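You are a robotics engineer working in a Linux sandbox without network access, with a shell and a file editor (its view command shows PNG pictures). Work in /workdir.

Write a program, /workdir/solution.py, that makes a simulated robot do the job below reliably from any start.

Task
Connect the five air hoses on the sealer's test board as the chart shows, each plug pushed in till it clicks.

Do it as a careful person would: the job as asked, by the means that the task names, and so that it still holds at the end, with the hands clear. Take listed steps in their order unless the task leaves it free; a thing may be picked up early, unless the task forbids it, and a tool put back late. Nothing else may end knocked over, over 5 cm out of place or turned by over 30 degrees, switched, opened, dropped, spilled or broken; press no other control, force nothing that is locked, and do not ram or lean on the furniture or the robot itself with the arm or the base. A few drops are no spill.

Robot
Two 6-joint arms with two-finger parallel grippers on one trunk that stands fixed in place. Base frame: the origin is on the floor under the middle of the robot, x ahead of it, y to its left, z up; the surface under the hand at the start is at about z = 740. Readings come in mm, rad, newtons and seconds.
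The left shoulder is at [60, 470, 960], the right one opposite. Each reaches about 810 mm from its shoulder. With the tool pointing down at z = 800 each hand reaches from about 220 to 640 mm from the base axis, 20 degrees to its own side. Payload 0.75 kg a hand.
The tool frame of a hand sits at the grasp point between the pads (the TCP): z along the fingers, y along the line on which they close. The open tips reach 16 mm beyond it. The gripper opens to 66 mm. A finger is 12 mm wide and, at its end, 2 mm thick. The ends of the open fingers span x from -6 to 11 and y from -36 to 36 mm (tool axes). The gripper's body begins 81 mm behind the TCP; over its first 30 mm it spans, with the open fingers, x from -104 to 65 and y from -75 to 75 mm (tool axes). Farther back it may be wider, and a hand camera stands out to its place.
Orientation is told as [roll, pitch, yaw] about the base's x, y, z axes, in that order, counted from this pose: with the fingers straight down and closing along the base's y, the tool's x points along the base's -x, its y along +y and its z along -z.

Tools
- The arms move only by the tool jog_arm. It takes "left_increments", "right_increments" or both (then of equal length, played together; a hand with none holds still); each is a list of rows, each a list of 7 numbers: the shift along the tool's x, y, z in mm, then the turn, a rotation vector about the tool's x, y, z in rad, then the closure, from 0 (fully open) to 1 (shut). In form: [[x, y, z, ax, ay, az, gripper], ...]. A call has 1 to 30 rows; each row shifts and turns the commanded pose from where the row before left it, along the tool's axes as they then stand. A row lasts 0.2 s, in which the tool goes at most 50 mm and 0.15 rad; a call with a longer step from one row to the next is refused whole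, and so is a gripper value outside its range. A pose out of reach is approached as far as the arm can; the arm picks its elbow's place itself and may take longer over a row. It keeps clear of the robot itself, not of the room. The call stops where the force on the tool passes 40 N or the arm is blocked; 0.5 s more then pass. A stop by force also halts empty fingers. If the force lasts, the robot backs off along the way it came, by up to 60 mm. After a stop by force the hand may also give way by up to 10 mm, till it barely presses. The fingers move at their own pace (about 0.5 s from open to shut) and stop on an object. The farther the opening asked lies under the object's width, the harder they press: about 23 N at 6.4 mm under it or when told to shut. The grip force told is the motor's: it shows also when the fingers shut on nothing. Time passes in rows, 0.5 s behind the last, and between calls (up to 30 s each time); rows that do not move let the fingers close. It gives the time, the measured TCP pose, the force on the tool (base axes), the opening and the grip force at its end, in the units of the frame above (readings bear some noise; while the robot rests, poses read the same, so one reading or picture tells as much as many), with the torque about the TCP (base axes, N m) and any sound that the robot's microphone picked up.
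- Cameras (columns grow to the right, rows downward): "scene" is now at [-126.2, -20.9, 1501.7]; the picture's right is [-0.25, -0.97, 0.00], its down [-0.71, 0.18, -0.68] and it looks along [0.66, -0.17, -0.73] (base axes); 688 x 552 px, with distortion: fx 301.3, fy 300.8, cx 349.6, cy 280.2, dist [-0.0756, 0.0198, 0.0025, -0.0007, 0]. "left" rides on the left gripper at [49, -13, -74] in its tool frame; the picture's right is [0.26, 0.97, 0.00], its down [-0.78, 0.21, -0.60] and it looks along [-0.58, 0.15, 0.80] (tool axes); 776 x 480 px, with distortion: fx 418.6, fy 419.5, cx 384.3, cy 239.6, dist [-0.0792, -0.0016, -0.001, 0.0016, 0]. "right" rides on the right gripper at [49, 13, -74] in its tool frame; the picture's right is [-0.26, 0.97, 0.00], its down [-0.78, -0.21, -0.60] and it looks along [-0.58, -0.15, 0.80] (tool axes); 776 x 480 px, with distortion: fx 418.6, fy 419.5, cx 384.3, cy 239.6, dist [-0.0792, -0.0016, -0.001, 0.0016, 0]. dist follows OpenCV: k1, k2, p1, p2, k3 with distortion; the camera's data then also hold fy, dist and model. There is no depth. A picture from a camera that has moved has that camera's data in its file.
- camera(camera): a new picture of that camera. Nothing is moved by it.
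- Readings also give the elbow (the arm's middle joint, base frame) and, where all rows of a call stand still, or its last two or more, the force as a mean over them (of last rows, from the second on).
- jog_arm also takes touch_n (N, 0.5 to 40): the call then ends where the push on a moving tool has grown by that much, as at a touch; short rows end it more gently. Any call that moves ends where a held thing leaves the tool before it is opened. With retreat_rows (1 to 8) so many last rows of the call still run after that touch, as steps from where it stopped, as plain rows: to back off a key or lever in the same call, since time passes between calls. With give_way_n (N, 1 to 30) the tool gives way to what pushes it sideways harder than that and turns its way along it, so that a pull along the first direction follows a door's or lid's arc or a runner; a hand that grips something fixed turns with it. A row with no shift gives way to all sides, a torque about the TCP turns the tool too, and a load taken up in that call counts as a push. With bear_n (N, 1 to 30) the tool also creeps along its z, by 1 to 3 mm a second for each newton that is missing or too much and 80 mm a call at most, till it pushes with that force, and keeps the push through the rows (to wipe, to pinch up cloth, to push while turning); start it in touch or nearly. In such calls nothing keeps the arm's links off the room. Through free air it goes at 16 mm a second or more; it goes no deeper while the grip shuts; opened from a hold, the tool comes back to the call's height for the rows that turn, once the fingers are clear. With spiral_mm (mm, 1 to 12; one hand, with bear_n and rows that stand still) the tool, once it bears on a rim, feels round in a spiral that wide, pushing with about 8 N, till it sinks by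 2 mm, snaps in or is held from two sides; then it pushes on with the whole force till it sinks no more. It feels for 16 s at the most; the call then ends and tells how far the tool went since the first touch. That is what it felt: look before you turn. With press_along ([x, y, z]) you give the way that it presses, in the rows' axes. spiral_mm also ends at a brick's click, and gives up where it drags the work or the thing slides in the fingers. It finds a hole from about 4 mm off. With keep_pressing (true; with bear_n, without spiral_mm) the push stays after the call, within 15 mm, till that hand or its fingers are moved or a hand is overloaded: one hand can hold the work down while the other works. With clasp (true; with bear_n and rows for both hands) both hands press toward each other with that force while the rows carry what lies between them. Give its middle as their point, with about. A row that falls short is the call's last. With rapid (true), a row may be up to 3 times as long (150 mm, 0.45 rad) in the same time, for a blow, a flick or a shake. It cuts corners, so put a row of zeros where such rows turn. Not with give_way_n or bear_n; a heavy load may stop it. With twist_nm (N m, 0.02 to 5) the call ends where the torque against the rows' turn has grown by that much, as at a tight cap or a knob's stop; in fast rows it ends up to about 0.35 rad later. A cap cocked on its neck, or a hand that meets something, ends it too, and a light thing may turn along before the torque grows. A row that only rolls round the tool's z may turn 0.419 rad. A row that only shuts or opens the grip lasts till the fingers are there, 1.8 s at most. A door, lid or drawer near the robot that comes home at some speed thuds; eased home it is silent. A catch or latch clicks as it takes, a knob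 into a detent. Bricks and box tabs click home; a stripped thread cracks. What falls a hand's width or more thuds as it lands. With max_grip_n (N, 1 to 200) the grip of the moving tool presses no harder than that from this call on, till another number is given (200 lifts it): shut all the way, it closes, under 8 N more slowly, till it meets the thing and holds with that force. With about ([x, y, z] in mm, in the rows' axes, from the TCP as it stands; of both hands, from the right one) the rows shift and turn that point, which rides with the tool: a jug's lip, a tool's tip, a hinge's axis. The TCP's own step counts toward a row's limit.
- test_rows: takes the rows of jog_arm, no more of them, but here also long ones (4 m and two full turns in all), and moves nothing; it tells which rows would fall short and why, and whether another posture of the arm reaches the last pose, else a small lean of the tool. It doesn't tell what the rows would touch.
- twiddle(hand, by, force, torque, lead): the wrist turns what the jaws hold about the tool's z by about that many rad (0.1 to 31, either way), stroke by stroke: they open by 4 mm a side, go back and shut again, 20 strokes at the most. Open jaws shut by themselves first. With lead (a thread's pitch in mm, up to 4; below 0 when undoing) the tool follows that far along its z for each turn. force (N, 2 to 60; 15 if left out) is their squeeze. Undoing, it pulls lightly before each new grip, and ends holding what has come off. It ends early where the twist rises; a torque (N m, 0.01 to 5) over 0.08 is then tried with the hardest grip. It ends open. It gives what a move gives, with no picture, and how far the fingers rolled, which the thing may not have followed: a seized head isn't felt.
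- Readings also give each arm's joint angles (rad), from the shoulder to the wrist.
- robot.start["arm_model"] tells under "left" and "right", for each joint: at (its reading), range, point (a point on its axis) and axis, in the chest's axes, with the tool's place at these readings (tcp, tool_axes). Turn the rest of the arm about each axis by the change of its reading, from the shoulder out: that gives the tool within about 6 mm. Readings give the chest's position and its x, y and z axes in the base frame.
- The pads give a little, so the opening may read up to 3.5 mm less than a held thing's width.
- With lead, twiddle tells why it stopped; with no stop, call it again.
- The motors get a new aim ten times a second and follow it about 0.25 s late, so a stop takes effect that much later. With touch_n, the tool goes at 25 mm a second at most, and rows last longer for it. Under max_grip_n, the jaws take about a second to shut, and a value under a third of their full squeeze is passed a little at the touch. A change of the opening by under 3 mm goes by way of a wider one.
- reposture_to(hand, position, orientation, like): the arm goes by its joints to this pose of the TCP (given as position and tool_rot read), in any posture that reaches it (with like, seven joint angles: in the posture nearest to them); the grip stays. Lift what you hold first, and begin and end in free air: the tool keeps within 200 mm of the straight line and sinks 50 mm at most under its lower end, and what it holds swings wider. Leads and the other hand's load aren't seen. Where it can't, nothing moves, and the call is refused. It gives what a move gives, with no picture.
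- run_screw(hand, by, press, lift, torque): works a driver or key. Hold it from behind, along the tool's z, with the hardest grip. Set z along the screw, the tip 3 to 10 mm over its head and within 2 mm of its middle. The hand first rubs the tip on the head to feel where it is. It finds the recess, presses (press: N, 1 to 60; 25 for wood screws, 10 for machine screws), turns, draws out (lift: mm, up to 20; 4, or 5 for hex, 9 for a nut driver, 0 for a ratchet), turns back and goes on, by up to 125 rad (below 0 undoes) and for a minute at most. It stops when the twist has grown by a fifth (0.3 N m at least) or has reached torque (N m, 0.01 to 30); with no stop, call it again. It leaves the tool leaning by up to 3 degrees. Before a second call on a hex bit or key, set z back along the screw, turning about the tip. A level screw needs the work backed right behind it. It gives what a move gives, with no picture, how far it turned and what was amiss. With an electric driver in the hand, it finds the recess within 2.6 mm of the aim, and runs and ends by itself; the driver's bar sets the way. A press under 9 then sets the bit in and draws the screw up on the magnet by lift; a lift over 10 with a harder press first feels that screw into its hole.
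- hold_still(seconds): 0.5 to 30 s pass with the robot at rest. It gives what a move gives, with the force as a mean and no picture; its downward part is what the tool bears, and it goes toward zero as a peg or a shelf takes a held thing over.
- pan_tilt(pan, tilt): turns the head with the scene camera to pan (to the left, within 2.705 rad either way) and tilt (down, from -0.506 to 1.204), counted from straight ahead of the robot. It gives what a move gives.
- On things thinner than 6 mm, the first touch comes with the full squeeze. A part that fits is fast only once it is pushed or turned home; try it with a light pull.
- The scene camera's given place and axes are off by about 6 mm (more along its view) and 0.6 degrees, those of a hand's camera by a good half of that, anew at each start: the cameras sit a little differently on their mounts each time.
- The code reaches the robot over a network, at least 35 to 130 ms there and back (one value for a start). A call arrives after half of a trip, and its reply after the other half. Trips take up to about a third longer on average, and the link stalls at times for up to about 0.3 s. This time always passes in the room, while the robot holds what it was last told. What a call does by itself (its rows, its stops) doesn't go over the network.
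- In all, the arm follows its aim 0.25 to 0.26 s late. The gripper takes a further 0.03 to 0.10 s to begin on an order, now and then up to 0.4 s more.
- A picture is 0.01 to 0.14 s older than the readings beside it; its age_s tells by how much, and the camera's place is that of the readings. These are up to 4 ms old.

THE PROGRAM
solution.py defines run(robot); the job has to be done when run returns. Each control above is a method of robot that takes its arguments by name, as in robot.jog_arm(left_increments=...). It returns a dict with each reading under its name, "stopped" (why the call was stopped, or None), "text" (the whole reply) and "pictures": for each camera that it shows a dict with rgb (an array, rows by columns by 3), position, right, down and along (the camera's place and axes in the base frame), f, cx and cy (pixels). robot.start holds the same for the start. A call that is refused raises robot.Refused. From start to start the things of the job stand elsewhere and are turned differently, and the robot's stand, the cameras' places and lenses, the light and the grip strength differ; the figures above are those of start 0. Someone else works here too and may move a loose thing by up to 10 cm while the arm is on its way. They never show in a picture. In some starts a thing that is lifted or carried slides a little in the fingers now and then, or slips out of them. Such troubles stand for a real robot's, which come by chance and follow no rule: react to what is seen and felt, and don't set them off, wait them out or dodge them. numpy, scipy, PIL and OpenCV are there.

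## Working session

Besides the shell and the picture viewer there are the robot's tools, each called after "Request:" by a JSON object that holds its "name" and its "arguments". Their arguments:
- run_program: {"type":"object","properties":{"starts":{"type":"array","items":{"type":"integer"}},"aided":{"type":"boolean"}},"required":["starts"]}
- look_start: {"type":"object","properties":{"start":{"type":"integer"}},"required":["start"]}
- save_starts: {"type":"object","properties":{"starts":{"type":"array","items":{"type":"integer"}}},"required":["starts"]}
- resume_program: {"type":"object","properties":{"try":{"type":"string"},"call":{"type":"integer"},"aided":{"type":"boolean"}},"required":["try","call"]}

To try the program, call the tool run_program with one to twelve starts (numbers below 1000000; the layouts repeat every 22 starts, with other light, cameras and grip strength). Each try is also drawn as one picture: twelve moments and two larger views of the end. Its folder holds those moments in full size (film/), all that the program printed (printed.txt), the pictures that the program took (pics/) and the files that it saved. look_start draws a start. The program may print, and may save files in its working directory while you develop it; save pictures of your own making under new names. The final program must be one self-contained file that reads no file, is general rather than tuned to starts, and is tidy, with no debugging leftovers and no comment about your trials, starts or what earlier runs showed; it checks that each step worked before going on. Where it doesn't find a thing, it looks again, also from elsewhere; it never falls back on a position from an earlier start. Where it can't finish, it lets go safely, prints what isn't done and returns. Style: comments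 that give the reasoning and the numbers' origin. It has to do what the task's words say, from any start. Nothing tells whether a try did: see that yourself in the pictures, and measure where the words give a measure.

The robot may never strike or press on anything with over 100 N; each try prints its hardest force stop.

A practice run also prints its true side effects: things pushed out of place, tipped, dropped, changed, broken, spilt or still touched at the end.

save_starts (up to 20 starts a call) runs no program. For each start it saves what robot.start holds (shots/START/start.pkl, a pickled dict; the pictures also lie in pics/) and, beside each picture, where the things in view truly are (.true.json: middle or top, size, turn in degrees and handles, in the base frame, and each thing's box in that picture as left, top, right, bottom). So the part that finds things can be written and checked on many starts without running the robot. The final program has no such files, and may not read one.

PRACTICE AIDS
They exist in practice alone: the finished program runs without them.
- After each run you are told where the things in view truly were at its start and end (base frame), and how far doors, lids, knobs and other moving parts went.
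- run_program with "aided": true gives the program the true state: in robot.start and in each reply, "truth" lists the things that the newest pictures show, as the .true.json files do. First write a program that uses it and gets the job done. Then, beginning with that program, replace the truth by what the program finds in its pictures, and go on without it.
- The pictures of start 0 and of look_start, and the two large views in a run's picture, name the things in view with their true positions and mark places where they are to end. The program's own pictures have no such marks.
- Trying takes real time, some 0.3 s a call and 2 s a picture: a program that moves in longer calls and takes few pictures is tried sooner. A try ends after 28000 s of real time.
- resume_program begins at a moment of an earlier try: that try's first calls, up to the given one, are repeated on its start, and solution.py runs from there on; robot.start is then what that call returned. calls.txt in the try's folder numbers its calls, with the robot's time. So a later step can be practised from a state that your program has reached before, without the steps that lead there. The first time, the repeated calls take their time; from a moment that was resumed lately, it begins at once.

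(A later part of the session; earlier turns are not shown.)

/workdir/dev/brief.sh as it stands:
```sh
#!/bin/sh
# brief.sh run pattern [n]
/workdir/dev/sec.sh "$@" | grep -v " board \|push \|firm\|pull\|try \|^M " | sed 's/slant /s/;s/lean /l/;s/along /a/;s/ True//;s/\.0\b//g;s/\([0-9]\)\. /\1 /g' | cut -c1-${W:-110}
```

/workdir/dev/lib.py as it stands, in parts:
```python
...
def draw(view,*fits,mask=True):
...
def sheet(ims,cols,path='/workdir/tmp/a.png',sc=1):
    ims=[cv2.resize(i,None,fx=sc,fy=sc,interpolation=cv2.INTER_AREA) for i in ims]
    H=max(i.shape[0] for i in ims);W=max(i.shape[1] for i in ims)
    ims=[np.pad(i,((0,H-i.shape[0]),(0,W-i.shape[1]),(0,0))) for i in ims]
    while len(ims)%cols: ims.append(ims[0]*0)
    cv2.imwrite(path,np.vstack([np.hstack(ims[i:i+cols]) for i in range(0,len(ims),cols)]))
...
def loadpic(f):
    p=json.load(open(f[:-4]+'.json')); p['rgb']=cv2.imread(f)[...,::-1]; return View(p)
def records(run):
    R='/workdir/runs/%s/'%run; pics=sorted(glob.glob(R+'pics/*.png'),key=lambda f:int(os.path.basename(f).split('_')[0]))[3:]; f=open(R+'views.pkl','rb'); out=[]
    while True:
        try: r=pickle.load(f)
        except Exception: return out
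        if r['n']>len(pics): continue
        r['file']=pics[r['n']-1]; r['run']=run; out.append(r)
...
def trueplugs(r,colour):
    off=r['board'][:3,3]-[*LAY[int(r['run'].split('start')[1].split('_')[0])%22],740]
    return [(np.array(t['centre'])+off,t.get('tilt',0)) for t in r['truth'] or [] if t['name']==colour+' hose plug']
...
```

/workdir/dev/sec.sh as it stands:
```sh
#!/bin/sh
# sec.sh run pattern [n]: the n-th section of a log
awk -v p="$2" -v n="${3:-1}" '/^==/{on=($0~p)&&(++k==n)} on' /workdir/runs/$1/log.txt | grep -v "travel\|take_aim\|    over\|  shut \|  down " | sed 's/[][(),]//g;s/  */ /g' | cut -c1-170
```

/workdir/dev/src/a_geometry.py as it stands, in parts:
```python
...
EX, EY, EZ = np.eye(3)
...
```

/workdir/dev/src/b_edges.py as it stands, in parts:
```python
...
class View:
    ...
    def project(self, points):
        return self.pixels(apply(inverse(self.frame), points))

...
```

Request:
{"name": "run_program", "arguments": {"starts": [3,8,9,11,13,19], "aided": true}}

```text
start 3: the program ran to its end; ended at 414 s after 272 calls; force stops 0; side effects: none; picture: runs/015_start3/film.png
truly, at the start (base frame, mm): black air hose middle [340.0, 88.0, 744.0]; black hose plug middle [356.0, 235.0, 747.0], turned 109.0 degrees; black hose plug middle [324.0, -59.0, 747.0], turned 94.0 degrees; blue air hose middle [284.0, 217.0, 743.0]; blue hose plug middle [293.0, 395.0, 747.0], turned 97.0 degrees; blue hose plug middle [276.0, 39.0, 747.0], turned 120.0 degrees; red air hose middle [304.0, -298.0, 743.0]; red hose plug middle [233.0, -135.0, 747.0], turned 164.0 degrees; red hose plug middle [365.0, -465.0, 747.0], turned 142.0 degrees; yellow air hose middle [230.0, 213.0, 743.0]; yellow hose plug middle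 [228.0, 391.0, 747.0], turned 114.0 degrees; yellow hose plug middle [231.0, 35.0, 747.0], turned 102.0 degrees; green air hose middle [257.0, -215.0, 743.0]; green hose plug middle [249.0, -37.0, 747.0], turned 109.0 degrees; green hose plug middle [265.0, -393.0, 747.0], turned 109.0 degrees; air line chart middle [711.0, 122.0, 873.0], turned -89.0 degrees
truly, at the end (base frame, mm): black air hose middle [511.0, 27.0, 868.0]; black hose plug middle [545.0, -10.0, 803.0], turned 87.0 degrees; black hose plug middle [445.0, 20.0, 798.0], turned -180.0 degrees; blue air hose middle [515.0, 141.0, 878.0]; blue hose plug middle [520.0, 200.0, 803.0], turned -19.0 degrees; blue hose plug middle [445.0, 100.0, 797.0], turned 178.0 degrees; red air hose middle [276.0, -310.0, 743.0]; red hose plug middle [231.0, -140.0, 747.0], turned 10.0 degrees; red hose plug middle [360.0, -465.0, 747.0], turned -146.0 degrees; yellow air hose middle [230.0, 213.0, 743.0]; yellow hose plug middle [228.0, 391.0, 747.0], turned 114.0 degrees; yellow hose plug middle [231.0, 35.0, 747.0], turned 102.0 degrees; green air hose middle [513.0, -100.0, 880.0]; green hose plug middle [445.0, -60.0, 797.0], turned 14.0 degrees; green hose plug middle [520.0, -160.0, 803.0], turned 164.0 degrees
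IN P; re OUT; IN OUT; re A; IN A; IN UP; IN D; IN OPEN; All five hoses are connected.
sim 413 real 730 cpu 46 pics 68

start 8: the program ran to its end; ended at 441 s after 283 calls; force stops 0; side effects: none; picture: runs/015_start8/film.png
truly, at the start (base frame, mm): black air hose middle [483.0, -72.0, 749.0]; black hose plug middle [562.0, 51.0, 755.0], turned 142.0 degrees; black hose plug middle [431.0, -210.0, 747.0], turned -17.0 degrees; blue air hose middle [414.0, 70.0, 743.0]; blue hose plug middle [429.0, 247.0, 747.0], turned 102.0 degrees; blue hose plug middle [401.0, -107.0, 747.0], turned 119.0 degrees; red air hose middle [315.0, -352.0, 743.0]; red hose plug middle [314.0, -174.0, 747.0], turned 108.0 degrees; red hose plug middle [317.0, -530.0, 747.0], turned 110.0 degrees; yellow air hose middle [352.0, 146.0, 743.0]; yellow hose plug middle [358.0, 324.0, 747.0], turned 112.0 degrees; yellow hose plug middle [347.0, -32.0, 747.0], turned 100.0 degrees; green air hose middle [405.0, -355.0, 743.0]; green hose plug middle [367.0, -181.0, 747.0], turned 117.0 degrees; green hose plug middle [444.0, -529.0, 747.0], turned 119.0 degrees
truly, at the end (base frame, mm): black air hose middle [613.0, -121.0, 825.0]; black hose plug middle [645.0, -160.0, 803.0], turned 50.0 degrees; black hose plug middle [545.0, -130.0, 797.0], turned -125.0 degrees; blue air hose middle [614.0, -11.0, 879.0]; blue hose plug middle [619.0, 50.0, 803.0], turned -50.0 degrees; blue hose plug middle [545.0, -50.0, 797.0], turned 178.0 degrees; red air hose middle [315.0, -352.0, 743.0]; red hose plug middle [314.0, -174.0, 747.0], turned 108.0 degrees; red hose plug middle [317.0, -530.0, 747.0], turned 110.0 degrees; yellow air hose middle [352.0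, 146.0, 743.0]; yellow hose plug middle [358.0, 324.0, 747.0], turned 108.0 degrees; yellow hose plug middle [347.0, -32.0, 747.0], turned 101.0 degrees; green air hose middle [614.0, -247.0, 878.0]; green hose plug middle [545.0, -210.0, 798.0], turned 1.0 degrees; green hose plug middle [620.0, -310.0, 803.0], turned -179.0 degrees
IN P; re OUT; IN OUT; re A; IN A; IN UP; IN D; re OPEN; IN OPEN; All five hoses are connected.
sim 440 real 780 cpu 45 pics 70

start 9: the program ran to its end; ended at 506 s after 333 calls; force stops 0; side effects: none; picture: runs/015_start9/film.png
truly, at the start (base frame, mm): black air hose middle [320.0, -9.0, 744.0]; black hose plug middle [327.0, 139.0, 747.0], turned -3.0 degrees; black hose plug middle [301.0, -155.0, 747.0], turned 171.0 degrees; blue air hose middle [327.0, 200.0, 743.0]; blue hose plug middle [357.0, 375.0, 747.0], turned 89.0 degrees; blue hose plug middle [298.0, 24.0, 747.0], turned 115.0 degrees; red air hose middle [229.0, -237.0, 743.0]; red hose plug middle [235.0, -59.0, 747.0], turned 94.0 degrees; red hose plug middle [221.0, -415.0, 747.0], turned 108.0 degrees; yellow air hose middle [257.0, 262.0, 743.0]; yellow hose plug middle [286.0, 438.0, 747.0], turned 104.0 degrees; yellow hose plug middle [228.0, 86.0, 747.0], turned 92.0 degrees; green air hose middle [325.0, -221.0, 750.0]; green hose plug middle [257.0, -57.0, 748.0], turned -145.0 degrees; green hose plug middle [367.0, -393.0, 747.0], turned 7.0 degrees; air line chart middle [756.0, -128.0, 873.0], turned -91.0 degrees
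truly, at the end (base frame, mm): black air hose middle [512.0, -21.0, 826.0]; black hose plug middle [445.0, -30.0, 797.0], turned 52.0 degrees; black hose plug middle [545.0, -60.0, 803.0], turned -121.0 degrees; blue air hose middle [500.0, 89.0, 888.0]; blue hose plug middle [520.0, 150.0, 803.0], turned -22.0 degrees; blue hose plug middle [445.0, 50.0, 798.0], turned 179.0 degrees; red air hose middle [228.0, -233.0, 744.0]; red hose plug middle [229.0, -55.0, 747.0], turned 1.0 degrees; red hose plug middle [219.0, -411.0, 747.0], turned 176.0 degrees; yellow air hose middle [257.0, 262.0, 743.0]; yellow hose plug middle [286.0, 438.0, 747.0], turned 104.0 degrees; yellow hose plug middle [228.0, 86.0, 747.0], turned 96.0 degrees; green air hose middle [518.0, -142.0, 872.0]; green hose plug middle [520.0, -210.0, 803.0], turned 34.0 degrees; green hose plug middle [445.0, -110.0, 797.0], turned -147.0 degrees
M P; lay P; IN P; re OUT; IN OUT; re A; IN A; IN UP; IN D; IN OPEN; All five hoses are connected.
sim 505 real 957 cpu 74 pics 86

start 11: the program ran to its end; ended at 403 s after 267 calls; force stops 0; side effects: none; picture: runs/015_start11/film.png
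truly, at the start (base frame, mm): black air hose middle [335.0, -231.0, 744.0]; black hose plug middle [351.0, -84.0, 747.0], turned 109.0 degrees; black hose plug middle [318.0, -378.0, 747.0], turned 67.0 degrees; blue air hose middle [312.0, 111.0, 743.0]; blue hose plug middle [326.0, 288.0, 747.0], turned 95.0 degrees; blue hose plug middle [296.0, -67.0, 747.0], turned 118.0 degrees; red air hose middle [308.0, -421.0, 743.0]; red hose plug middle [256.0, -251.0, 747.0], turned 125.0 degrees; red hose plug middle [361.0, -591.0, 747.0], turned 127.0 degrees; yellow air hose middle [239.0, 36.0, 743.0]; yellow hose plug middle [268.0, 211.0, 747.0], turned 104.0 degrees; green air hose middle [368.0, -435.0, 744.0]; green hose plug middle [307.0, -268.0, 747.0], turned -75.0 degrees; green hose plug middle [433.0, -601.0, 747.0], turned 125.0 degrees; air line chart middle [729.0, -227.0, 873.0], turned -91.0 degrees
truly, at the end (base frame, mm): black air hose middle [512.0, -130.0, 822.0]; black hose plug middle [445.0, -130.0, 797.0], turned 1.0 degrees; black hose plug middle [545.0, -160.0, 804.0], turned -103.0 degrees; blue air hose middle [514.0, -8.0, 880.0]; blue hose plug middle [520.0, 50.0, 803.0], turned -20.0 degrees; blue hose plug middle [445.0, -50.0, 797.0], turned 180.0 degrees; red air hose middle [308.0, -421.0, 743.0]; red hose plug middle [256.0, -250.0, 747.0], turned -180.0 degrees; red hose plug middle [361.0, -591.0, 747.0], turned 47.0 degrees; yellow air hose middle [239.0, 36.0, 743.0]; yellow hose plug middle [268.0, 211.0, 747.0], turned 104.0 degrees; green air hose middle [514.0, -251.0, 879.0]; green hose plug middle [445.0, -210.0, 797.0], turned 121.0 degrees; green hose plug middle [520.0, -310.0, 803.0], turned 124.0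 degrees
IN P; re OUT; IN OUT; re A; IN A; IN UP; IN D; IN OPEN; All five hoses are connected.
sim 402 real 747 cpu 45 pics 68

start 13: the program ran to its end; ended at 473 s after 304 calls; force stops 0; side effects: none; picture: runs/015_start13/film.png
truly, at the start (base frame, mm): black air hose middle [396.0, -159.0, 744.0]; black hose plug middle [388.0, -11.0, 747.0], turned 118.0 degrees; black hose plug middle [404.0, -306.0, 747.0], turned 103.0 degrees; blue air hose middle [361.0, 66.0, 743.0]; blue hose plug middle [361.0, 244.0, 747.0], turned 90.0 degrees; blue hose plug middle [363.0, -112.0, 747.0], turned 115.0 degrees; red air hose middle [366.0, -414.0, 743.0]; red hose plug middle [311.0, -245.0, 747.0], turned 126.0 degrees; red hose plug middle [423.0, -583.0, 747.0], turned 128.0 degrees; yellow air hose middle [379.0, 136.0, 745.0]; yellow hose plug middle [427.0, 304.0, 747.0], turned -3.0 degrees; yellow hose plug middle [308.0, -27.0, 747.0], turned 162.0 degrees; green air hose middle [317.0, -340.0, 743.0]; green hose plug middle [263.0, -170.0, 747.0], turned 122.0 degrees; green hose plug middle [371.0, -509.0, 747.0], turned 124.0 degrees
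truly, at the end (base frame, mm): black air hose middle [558.0, -137.0, 875.0]; black hose plug middle [495.0, -130.0, 798.0], turned -4.0 degrees; black hose plug middle [595.0, -159.0, 803.0], turned -101.0 degrees; blue air hose middle [563.0, -10.0, 879.0]; blue hose plug middle [569.0, 50.0, 804.0], turned 19.0 degrees; blue hose plug middle [495.0, -50.0, 797.0], turned 171.0 degrees; red air hose middle [367.0, -414.0, 743.0]; red hose plug middle [311.0, -244.0, 747.0], turned -167.0 degrees; red hose plug middle [423.0, -583.0, 747.0], turned 24.0 degrees; yellow air hose middle [332.0, 143.0, 743.0]; yellow hose plug middle [403.0, 303.0, 747.0], turned 137.0 degrees; yellow hose plug middle [315.0, -31.0, 747.0], turned 18.0 degrees; green air hose middle [573.0, -245.0, 866.0]; green hose plug middle [495.0, -210.0, 797.0], turned 2.0 degrees; green hose plug middle [570.0, -310.0, 803.0], turned -76.0 degrees
IN P; M OUT; re OUT; IN OUT; re A; IN A; IN UP; IN D; IN OPEN; All five hoses are connected.
sim 473 real 856 cpu 58 pics 76

start 19: the program ran to its end; ended at 408 s after 272 calls; force stops 0; side effects: none; picture: runs/015_start19/film.png
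truly, at the start (base frame, mm): black air hose middle [345.0, -71.0, 744.0]; black hose plug middle [381.0, 73.0, 747.0], turned 25.0 degrees; black hose plug middle [302.0, -212.0, 747.0], turned 164.0 degrees; blue air hose middle [354.0, 234.0, 743.0]; blue hose plug middle [362.0, 412.0, 747.0], turned 97.0 degrees; blue hose plug middle [346.0, 56.0, 747.0], turned 121.0 degrees; red air hose middle [292.0, -178.0, 743.0]; red hose plug middle [318.0, -2.0, 747.0], turned 97.0 degrees; red hose plug middle [268.0, -355.0, 747.0], turned 100.0 degrees; yellow air hose middle [281.0, 192.0, 743.0]; yellow hose plug middle [291.0, 370.0, 747.0], turned 111.0 degrees; yellow hose plug middle [271.0, 14.0, 747.0], turned 98.0 degrees; green air hose middle [341.0, -272.0, 744.0]; green hose plug middle [254.0, -120.0, 747.0], turned 37.0 degrees; green hose plug middle [390.0, -442.0, 747.0], turned -168.0 degrees
truly, at the end (base frame, mm): black air hose middle [563.0, -19.0, 863.0]; black hose plug middle [495.0, -30.0, 798.0], turned -1.0 degrees; black hose plug middle [595.0, -59.0, 803.0], turned -102.0 degrees; blue air hose middle [565.0, 91.0, 879.0]; blue hose plug middle [570.0, 150.0, 804.0], turned -21.0 degrees; blue hose plug middle [495.0, 50.0, 797.0], turned 179.0 degrees; red air hose middle [302.0, -181.0, 743.0]; red hose plug middle [318.0, -4.0, 747.0], turned 160.0 degrees; red hose plug middle [268.0, -355.0, 747.0], turned 9.0 degrees; yellow air hose middle [281.0, 192.0, 743.0]; yellow hose plug middle [291.0, 370.0, 747.0], turned 111.0 degrees; yellow hose plug middle [271.0, 14.0, 747.0], turned 98.0 degrees; green air hose middle [572.0, -135.0, 862.0]; green hose plug middle [570.0, -210.0, 804.0], turned 109.0 degrees; green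 hose plug middle [495.0, -110.0, 797.0], turned -175.0 degrees
IN P; re OUT; IN OUT; re A; IN A; IN UP; IN D; IN OPEN; All five hoses are connected.
sim 408 real 771 cpu 46 pics 70
```

```bash
cd /workdir; for s in 3 8 9 11 13 19; do grep -A8 "^re " runs/015_start$s/log.txt | grep -E "set|light|tipped|pressed|held|firm" | sed 's/[][(),]//g;s/  */ /g;s/True//' | tr '\n' ' ' | sed 's/ set/\nset/g' | cut -c1-240; done | head -14; echo; dev/brief.sh 015_start9 "valve P" | grep -v "search [0-9]* -*[0-9]* $"; dev/brief.sh 015_start13 OUT | head -12; grep -h "MISS" runs/015*/log.txt; for s in 3 8 9 11 13 19; do grep -E "^==|^ pick|carry" runs/015_start$s/log.txt | sed 's/[][(),]//g;s/  */ /g' | awk '/^==/{printf " %s: ", $4} /pick/{printf "%s(%d,%d|%d s%d l%d)", substr($2,1,1),$4,$5,atan2($8,$7)*57.3,$11,$13} /carry/{printf ">%d",$4}'; echo; done
```

```text
set 0.3 0.6 1.5 -5.7 -10.9 4.1  light 13.6 4.6 -6.2 -8.5 4.2  tipped 0.3 0.5 1.8 13.6 0.8 2.4 4.1 2.7 0. 10.9  pressed 0.3 0.6 0.1 13.6 -2.9 -6.3 11.1  d031 held 0.68  w 12.8 3.3 0.1 10.1 57.25  firm 12.8 7.51 1.04 
set 0.8 -1.7 1.3 -4.4 3.5 7.0  light 13.6 5.2 -3.0 4.4 4.6  tipped 0.9 -1.5 1.9 13.6 -0.3 0.9 5.1 1.5 0. 10.1  pressed -0. -0.6 0.4 13.6 0.3 -2.9 8.5  d039 held 0.71  w 12.8 2.1 -0.1 9.5 57.75  firm 12.8 7.4 2.31 

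set 1.3 -0.4 0. -1.0 -0.7 3.9  light 13.4 3.7 0.7 0.6 4.8  tipped 1. -1. 0.5 13.4 -1.9 -1.6 1.9 4.4 0. 12.   pressed 1.2 -1.1 0.3 13.4 -4.1 -5.9 9.9  d032 held 0.71  w 12.5 5.2 0.2 10.7 57.51  firm 12.5 8.0 -0.95 
set -0.7 0.7 1.9 -4.2 3.2 3.1  light 13.2 4.1 -1.8 1.5 1.7  tipped 1. -0.9 1.5 13.4 5.5 -3.5 3.3 4.4 0. 12.   pressed -0.2 0.9 -0.2 13.7 -0.5 -0.8 8.7  d040 held 0.79  w 12.5 5. -0. 11.4 58.81  firm 12.5 7.22 -1.18 
set -0. -0.3 1.7 -2.8 -1.3 1.6  light 13.4 5.8 -0.9 -0.1 2.6  tipped -0.3 0.3 1.6 13.7 -5.9 -2.7 2.3 4.4 0. 12.   pressed -1.3 0.4 0.1 13.4 -4.7 -3.2 8.4  d066 held 0.66  w 12.5 4.4 0.2 9.5 67.53  firm 12.5 8.2 -0.0 

set 0.5 0.8 0.4 1.3 3.6 6.1  light 13.6 4.2 0.9 1.0 5.0  tipped -0.6 -0.1 0.6 13.6 -3.2 -5.3 1.5 3.9 0. 11.7  pressed -0.3 0. -0.1 13.6 -2.2 -1.6 9.2  d043 held 0.77  w 12.6 4.3 0.2 11. 58.01  firm 12.6 7.25 -0.28 
set 1.5 -0.3 0.5 -3.0 4.7 3.0  light 13.3 4.6 -4.0 5.7 3.1  tipped 0.9 -1.1 1.7 13.3 -0.8 0.9 2.4 2.3 0. 10.7  pressed 0.1 -0.4 0.1 13.6 1.0 -3.0 9.5  d054 held 0.67  w 12.9 2.6 -0.2 10.3 57.3  firm 12.9 6.98 1.46 

set -0.1 0.5 -0.1 -3.7 -4.4 3.9  light 13.4 3.6 -4.1 -5.2 5.5  tipped 0.1 -0.1 0.4 13.4 -3.0 -4.4 2.2 4.9 0. 12.3  pressed -0.1 -0.1 -0.1 13.4 0.8 1.2 10.1  d031 held 0.76  w 12.5 6.2 0.3 10.2 58.39  firm 12.5 8.91 -1.52 
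set 1. -1.5 1.4 -2.8 4.1 5.7  light 13.4 3.8 -2.6 2.3 4.2  tipped 0.1 -0.2 1.7 13.4 -0.8 3.3 4.0 2.2 0. 10.6  pressed -0. -0.7 0.1 13.7 1.6 0.9 12.2  d039 held 0.72  w 12.5 2.7 -0.1 9.7 57.62  firm 12.5 7.51 1.75 


== black valve P 71.7
 d018 search 266 -34 296 -153 747 -0.2 -1 0 0.54
 d020 search 378 116 321 139 747 0 1 0 0.53
 pick right black 320.7 138.7 747.2 0 1 0 s57 l0 a0 24 cost 3.11
 d022 plug 0.58 321.1 137.7 746.1 3.1 57.2 0.9
 d023 close 0.59 321.1 137.7 746.6 3.2 57.2 1.7
 d024 held 0.73 w 12.9 3.3 0.3 12.3 58.18
 d025 held 0.78 w 12.9 3.3 0.2 12.2 56.99
 top 278.1 -187.7 1037 300.6 -226.7 786 {'blue'} {'blue'} d026
MISHAP another hose has come along
lay valve P 279.4 -29.3 747 -6 57 -0.
 set 0.3 1.4 0.5 0.4 0.5 3.2
 d027 search 266 -34 280 -23 748 -0.4 0.9 -0.1 0.64
 d028 search 343 -259 332 -292 746 -0.4 -0.9 0.1 0.61
 d029 search 492 -71 281 -24 751 -0.4 0.9 -0.2 0.5
 pick right black 281.2 -23.7 750.7 -0.4 0.9 -0.2 s57 l0 a0 24 cost 3.04
 d031 plug 0.62 279.9 -23.6 749.2 -20.2 52.3 -11.8
 d032 close 0.6 280.1 -23.8 749.4 -20 52.4 -11.6
 d033 held 0.73 w 12.9 4.5 0.1 12 58.11
 d034 held 0.75 w 12.9 4.5 0.1 12 57.91
 top 278.1 -187.7 1037 300.6 -226.7 786 {'blue'} set d035
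 carry valve P 0 0.78
 d036 held 0.83 w 12.9 4.5 0.2 12 59.02
 d037 held 0.76 w 12.9 4.5 0.3 12 58.43
IN valve P d038
== black regulator OUT 134
 d028 search 360 -321 
 d029 search 322 -284 
 d030 search 285 -246 452 -293 755 0.8 0.5 0.1 0.43
 pick right black 452.1 -293.2 754.8 0.8 0.5 0.1 s57 l0 a0 24 cost 2.99
 d031 plug 0.26 False 446.8 -287.1 754.3 45.5 34.8 0 
MISHAP the plug does not lie where it was seen
 d032 search 435 -284 424 -311 750 -0.7 -0.6 -0.3 0.48 535 -356 804 0.2 0.8 -0.6 0.49
 pick right black 424.1 -310.7 750 -0.7 -0.6 -0.3 s57 l0 a0 24 cost 2.27
 d033 plug 0.59 424.5 -310.6 750.9 -42 -34.1 -19 
 d034 close 0.75 424.1 -310.6 751.7 -41.6 -33.9 -19.9
 d035 held 0.77 w 12.6 3.9 0.2 12.3 57.97
   MISS depth 0.23
   MISS depth -0.07
 P: r(317,-47|-95 s73 l0)>0 OUT: r(369,-142|-139 s57 l0)>70 A: l(269,51|-90 s57 l0)>0 UP: l(332,335|135 s57 l0)>0 D: r(243,-27|95 s57 l10)>0 OPEN: r(462,-320|-96 s57 l0)>0
 P: r(435,-204|-108 s65 l0)>0 OUT: r(475,-298|-143 s57 l0)r(476,-298|-143 s57 l10)>60 A: l(405,-101|-95 s57 l10)>-20 UP: l(432,164|143 s73 l0)>-10 D: r(370,-177|101 s57 l0)>0 OPEN: r(578,-456|-84 s90 l0)>0
 P: r(320,138|90 s57 l0)r(281,-23|113 s57 l0)>0 OUT: r(366,-186|-150 s57 l0)>60 A: l(276,-142|-101 s57 l0)>0 UP: l(312,237|143 s57 l0)>0 D: r(365,-401|-66 s57 l0)>0 OPEN: r(334,-318|-135 s57 l0)>0
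 P: r(359,-81|84 s57 l0)>0 OUT: r(378,-298|-143 s57 l0)>40 A: l(304,-62|-95 s57 l0)>0 UP: l(331,169|138 s57 l0)>0 D: r(300,-271|101 s57 l0)>0 OPEN: r(307,-398|-143 s57 l0)>0
 P: r(388,-10|95 s57 l0)>0 OUT: r(452,-293|32 s57 l0)r(424,-310|-139 s57 l0)>60 A: l(363,-110|-90 s57 l0)>-10 UP: l(484,224|90 s57 l0)>0 D: r(263,-169|106 s57 l0)>0 OPEN: r(267,-255|180 s57 l0)>0
 P: r(380,72|78 s57 l0)>0 OUT: r(428,-203|-143 s57 l10)>60 A: l(348,57|-90 s57 l0)>0 UP: l(376,266|143 s57 l0)>0 D: r(398,-440|-78 s57 l0)>0 OPEN: r(397,-308|-135 s57 l0)>0
```

```bash
cd /workdir/dev; cat > t34.py <<'EOF'
from lib import *
ims=[]
for run in sorted(glob.glob('/workdir/runs/015*')):
    R=records(os.path.basename(run))
    for a,r in zip(R,R[1:]):
        if r['name']=='top':
            col=a['name'].split()[1]; print(run[-7:],col,r['tool'][:3,3].round(),[ (p-r['tool'][:3,3]*[1,1,0]).round() for p,t in trueplugs(r,col) if p[2]<950])
            v=loadpic(r['file']); u,w=v.project(r['tool'][:3,3]-130*EZ).astype(int); im=np.pad(draw(v,mask=False),((150,150),(150,150),(0,0)))[w+50:w+250,u+50:u+250]
            ims.append(np.hstack([im,cv2.resize(cv2.imread(a['file'])[:,148:628],(200,200))]))
sheet(ims[6:12],3)
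EOF
python t34.py
```

```text
start11 black [ 291. -289. 1036.] [array([ 37., -45., 796.])]
start11 blue [ 258.  163. 1096.] [array([ 16.,  33., 799.])]
start11 green [ 256. -416. 1098.] [array([  71., -110.,  813.])]
start13 black [ 333. -288. 1032.] [array([  40., -106.,  805.])]
start13 blue [ 302.  159. 1091.] [array([ 31., 114., 802.])]
start13 green [ 297. -418. 1096.] [array([  34., -126.,  810.])]
start19 black [ 338. -187. 1031.] [array([ -8., -90., 799.])]
start19 blue [ 301.  262. 1095.] [array([ 21.,  39., 797.])]
start19 green [ 301. -319. 1096.] [array([ 64., -31., 798.])]
_start3 black [ 276. -128. 1033.] [array([ 60., -55., 786.])]
_start3 blue [ 243.  321. 1097.] [array([ 43., 105., 806.])]
_start3 green [ 241. -259. 1095.] [array([ 52., -48., 796.])]
_start8 black [ 388. -284. 1038.] [array([ 16., -47., 791.])]
_start8 blue [ 355.  162. 1090.] [array([ 21.,  35., 791.])]
_start8 green [ 352. -411. 1094.] [array([  23., -121.,  807.])]
_start9 black [ 279. -186. 1035.] [array([  70., -120.,  816.])]
_start9 black [ 278. -190. 1032.] [array([ 37.,  -6., 793.])]
_start9 blue [ 243.  260. 1094.] [array([ 29.,  93., 803.])]
_start9 green [ 245. -319. 1096.] [array([ 66., -28., 797.])]
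```

View /workdir/tmp/a.png

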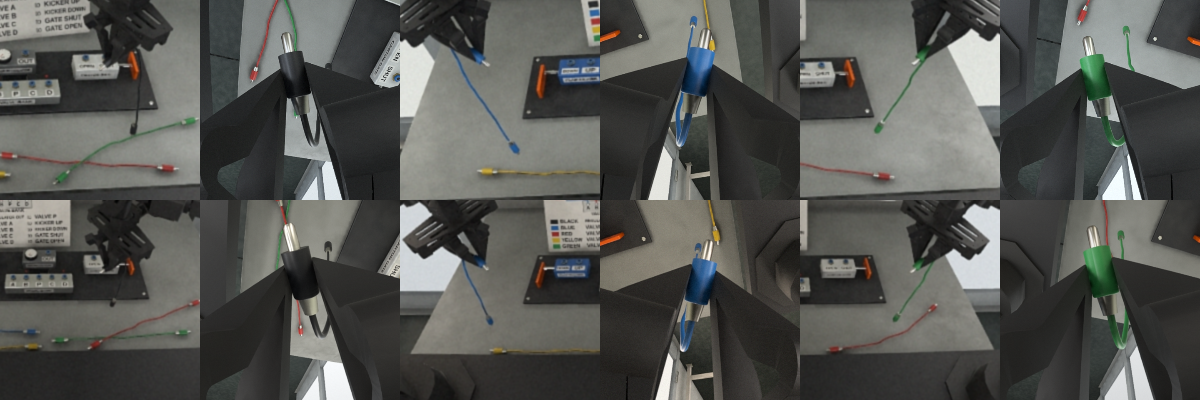

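```bash
cd /workdir; ls dev dev/src; wc -l dev/src/*.py dev/devlog.py; cat dev/build.sh; cat dev/devlog.py; cat dev/ed.py
```

```text
dev:
ba0.pkl
bias.py
boards.pkl
brief.sh
build.sh
devlog.py
ed.py
exp1.py
exp2.py
exp3.py
exp4.py
exp5.py
exp6.py
exp7.py
exp8.py
exp_common.py
kin.py
lib.py
mont.py
ortho.py
sec.sh
src
src_bak1
t1.py
t10.py
t11.py
t12.py
t13.py
t14.py
t15.py
t16.py
t17.py
t18.py
t19.py
t2.py
t20.py
t21.py
t22.py
t23.py
t24.py
t25.py
t26.py
t27.py
t28.py
t3.py
t30.py
t31.py
t32.py
t33.py
t34.py
t4.py
t5.py
t6.py
t7.py
t8.py
t9.py
x_force.py

dev/src:
a_geometry.py
b_edges.py
c_shapes.py
d_kinematics.py
e_arm.py
f_bench.py
g_finding.py
h_planning.py
i_job.py
    83 dev/src/a_geometry.py
   301 dev/src/b_edges.py
   123 dev/src/c_shapes.py
    68 dev/src/d_kinematics.py
   209 dev/src/e_arm.py
   173 dev/src/f_bench.py
   261 dev/src/g_finding.py
   224 dev/src/h_planning.py
   497 dev/src/i_job.py
    36 dev/devlog.py
  1975 total
#!/bin/sh
cd /workdir; cat dev/src/*.py dev/devlog.py $1 > solution.py; python -m pyflakes solution.py 2>/dev/null || python -m py_compile solution.py
import pickle,time
np.set_printoptions(precision=1,suppress=True,linewidth=190)
_log=open('log.txt','w',buffering=1)
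def LOG(*a): print(*[round(float(x),2) if isinstance(x,(float,np.floating)) else str(x).replace('array','').replace('np.float64','') for x in a],file=_log)
def SAY(*a): LOG(*a); print(a[0],a[1].split()[-1],end='; ')
def draw(view,*fits):
    im=np.clip(view.rgb[...,::-1],0,255).astype(np.uint8).copy()
    for f in fits:
        if f is None: continue
        e,p,n,j,s=f._layout(f.step,0)
        if not len(e): continue
        off,tr,sh=f._measure(e,p,n,2)
        for q,o,t,v in zip(p,off,tr,sh):
            if v: cv2.circle(im,tuple(np.rint(q*8).astype(int)),6,(0,255,0) if t>0 and abs(o)<1 else (0,0,255),-1,cv2.LINE_AA,3)
    return im
_n=[0]; _job=[]; _rec=open('views.pkl','wb')
def _picture(self,camera):
    r=self.robot.camera(camera=camera); v=View(r['pictures'][camera]); _n[0]+=1; v.n=_n[0]; v.truth=r.get('truth'); return v
Link.picture=_picture
_prep=Station.prepare
def _prepare(self): _job.append(self); _prep(self)
Station.prepare=_prepare
def HOOK(x): pass
def MARK(x): pass
def SHOW(name,view,*fits):
    b=_job[0].bench; a=_job[0].arm
    pickle.dump(dict(n=view.n,name=name,frame=view.frame,mask=cv2.imencode('.png',view.open)[1],truth=view.truth,board=b and b.board,seated=b and set(b.seated),
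        tool=a and a.tool,hold=a and a.hold,joints=a and a.joints,side=a and a.side,arms=[(x.errors,x.told_mount) for x in _job[0].arms],fits=[(view.frame@f.frame,f.share) for f in fits if f]),_rec); _rec.flush()
    cv2.imwrite('d%03d_%s.jpg'%(view.n,name.replace(' ','_')),draw(view,*fits),[1,88]); return 'd%03d'%view.n
def NOTE(r):
    x=[l for l in r['text'].split('\n') if not l.startswith(('left_','right_','chest','head','time','stops so far','heard: snap')) and 'joints allow' not in l]
    if x: LOG('   note',r['time_s'],x)
_run=run; _t0=time.time()
def _report(self,m): SAY('M',self.socket); LOG('MISHAP',m)
Connection.report=_report
def run(robot): _run(robot); print('sim %d real %d cpu %d pics %d'%(_job[0].link.readings['time_s'],time.time()-_t0,time.process_time(),_n[0]))
def sub(f,a,b,n=1):
    import glob
    f=glob.glob('/workdir/dev/src/%s_*.py'%f)[0] if len(f)==1 else f
    s=open(f).read(); assert s.count(a)==n,(f,a,s.count(a)); open(f,'w').write(s.replace(a,b))
def between(f,a,b,new):
    import glob
    f=glob.glob('/workdir/dev/src/%s_*.py'%f)[0] if len(f)==1 else f
    s=open(f).read(); i=s.index(a); j=s.index(b,i) if b else len(s); open(f,'w').write(s[:i]+new+s[j:])
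```

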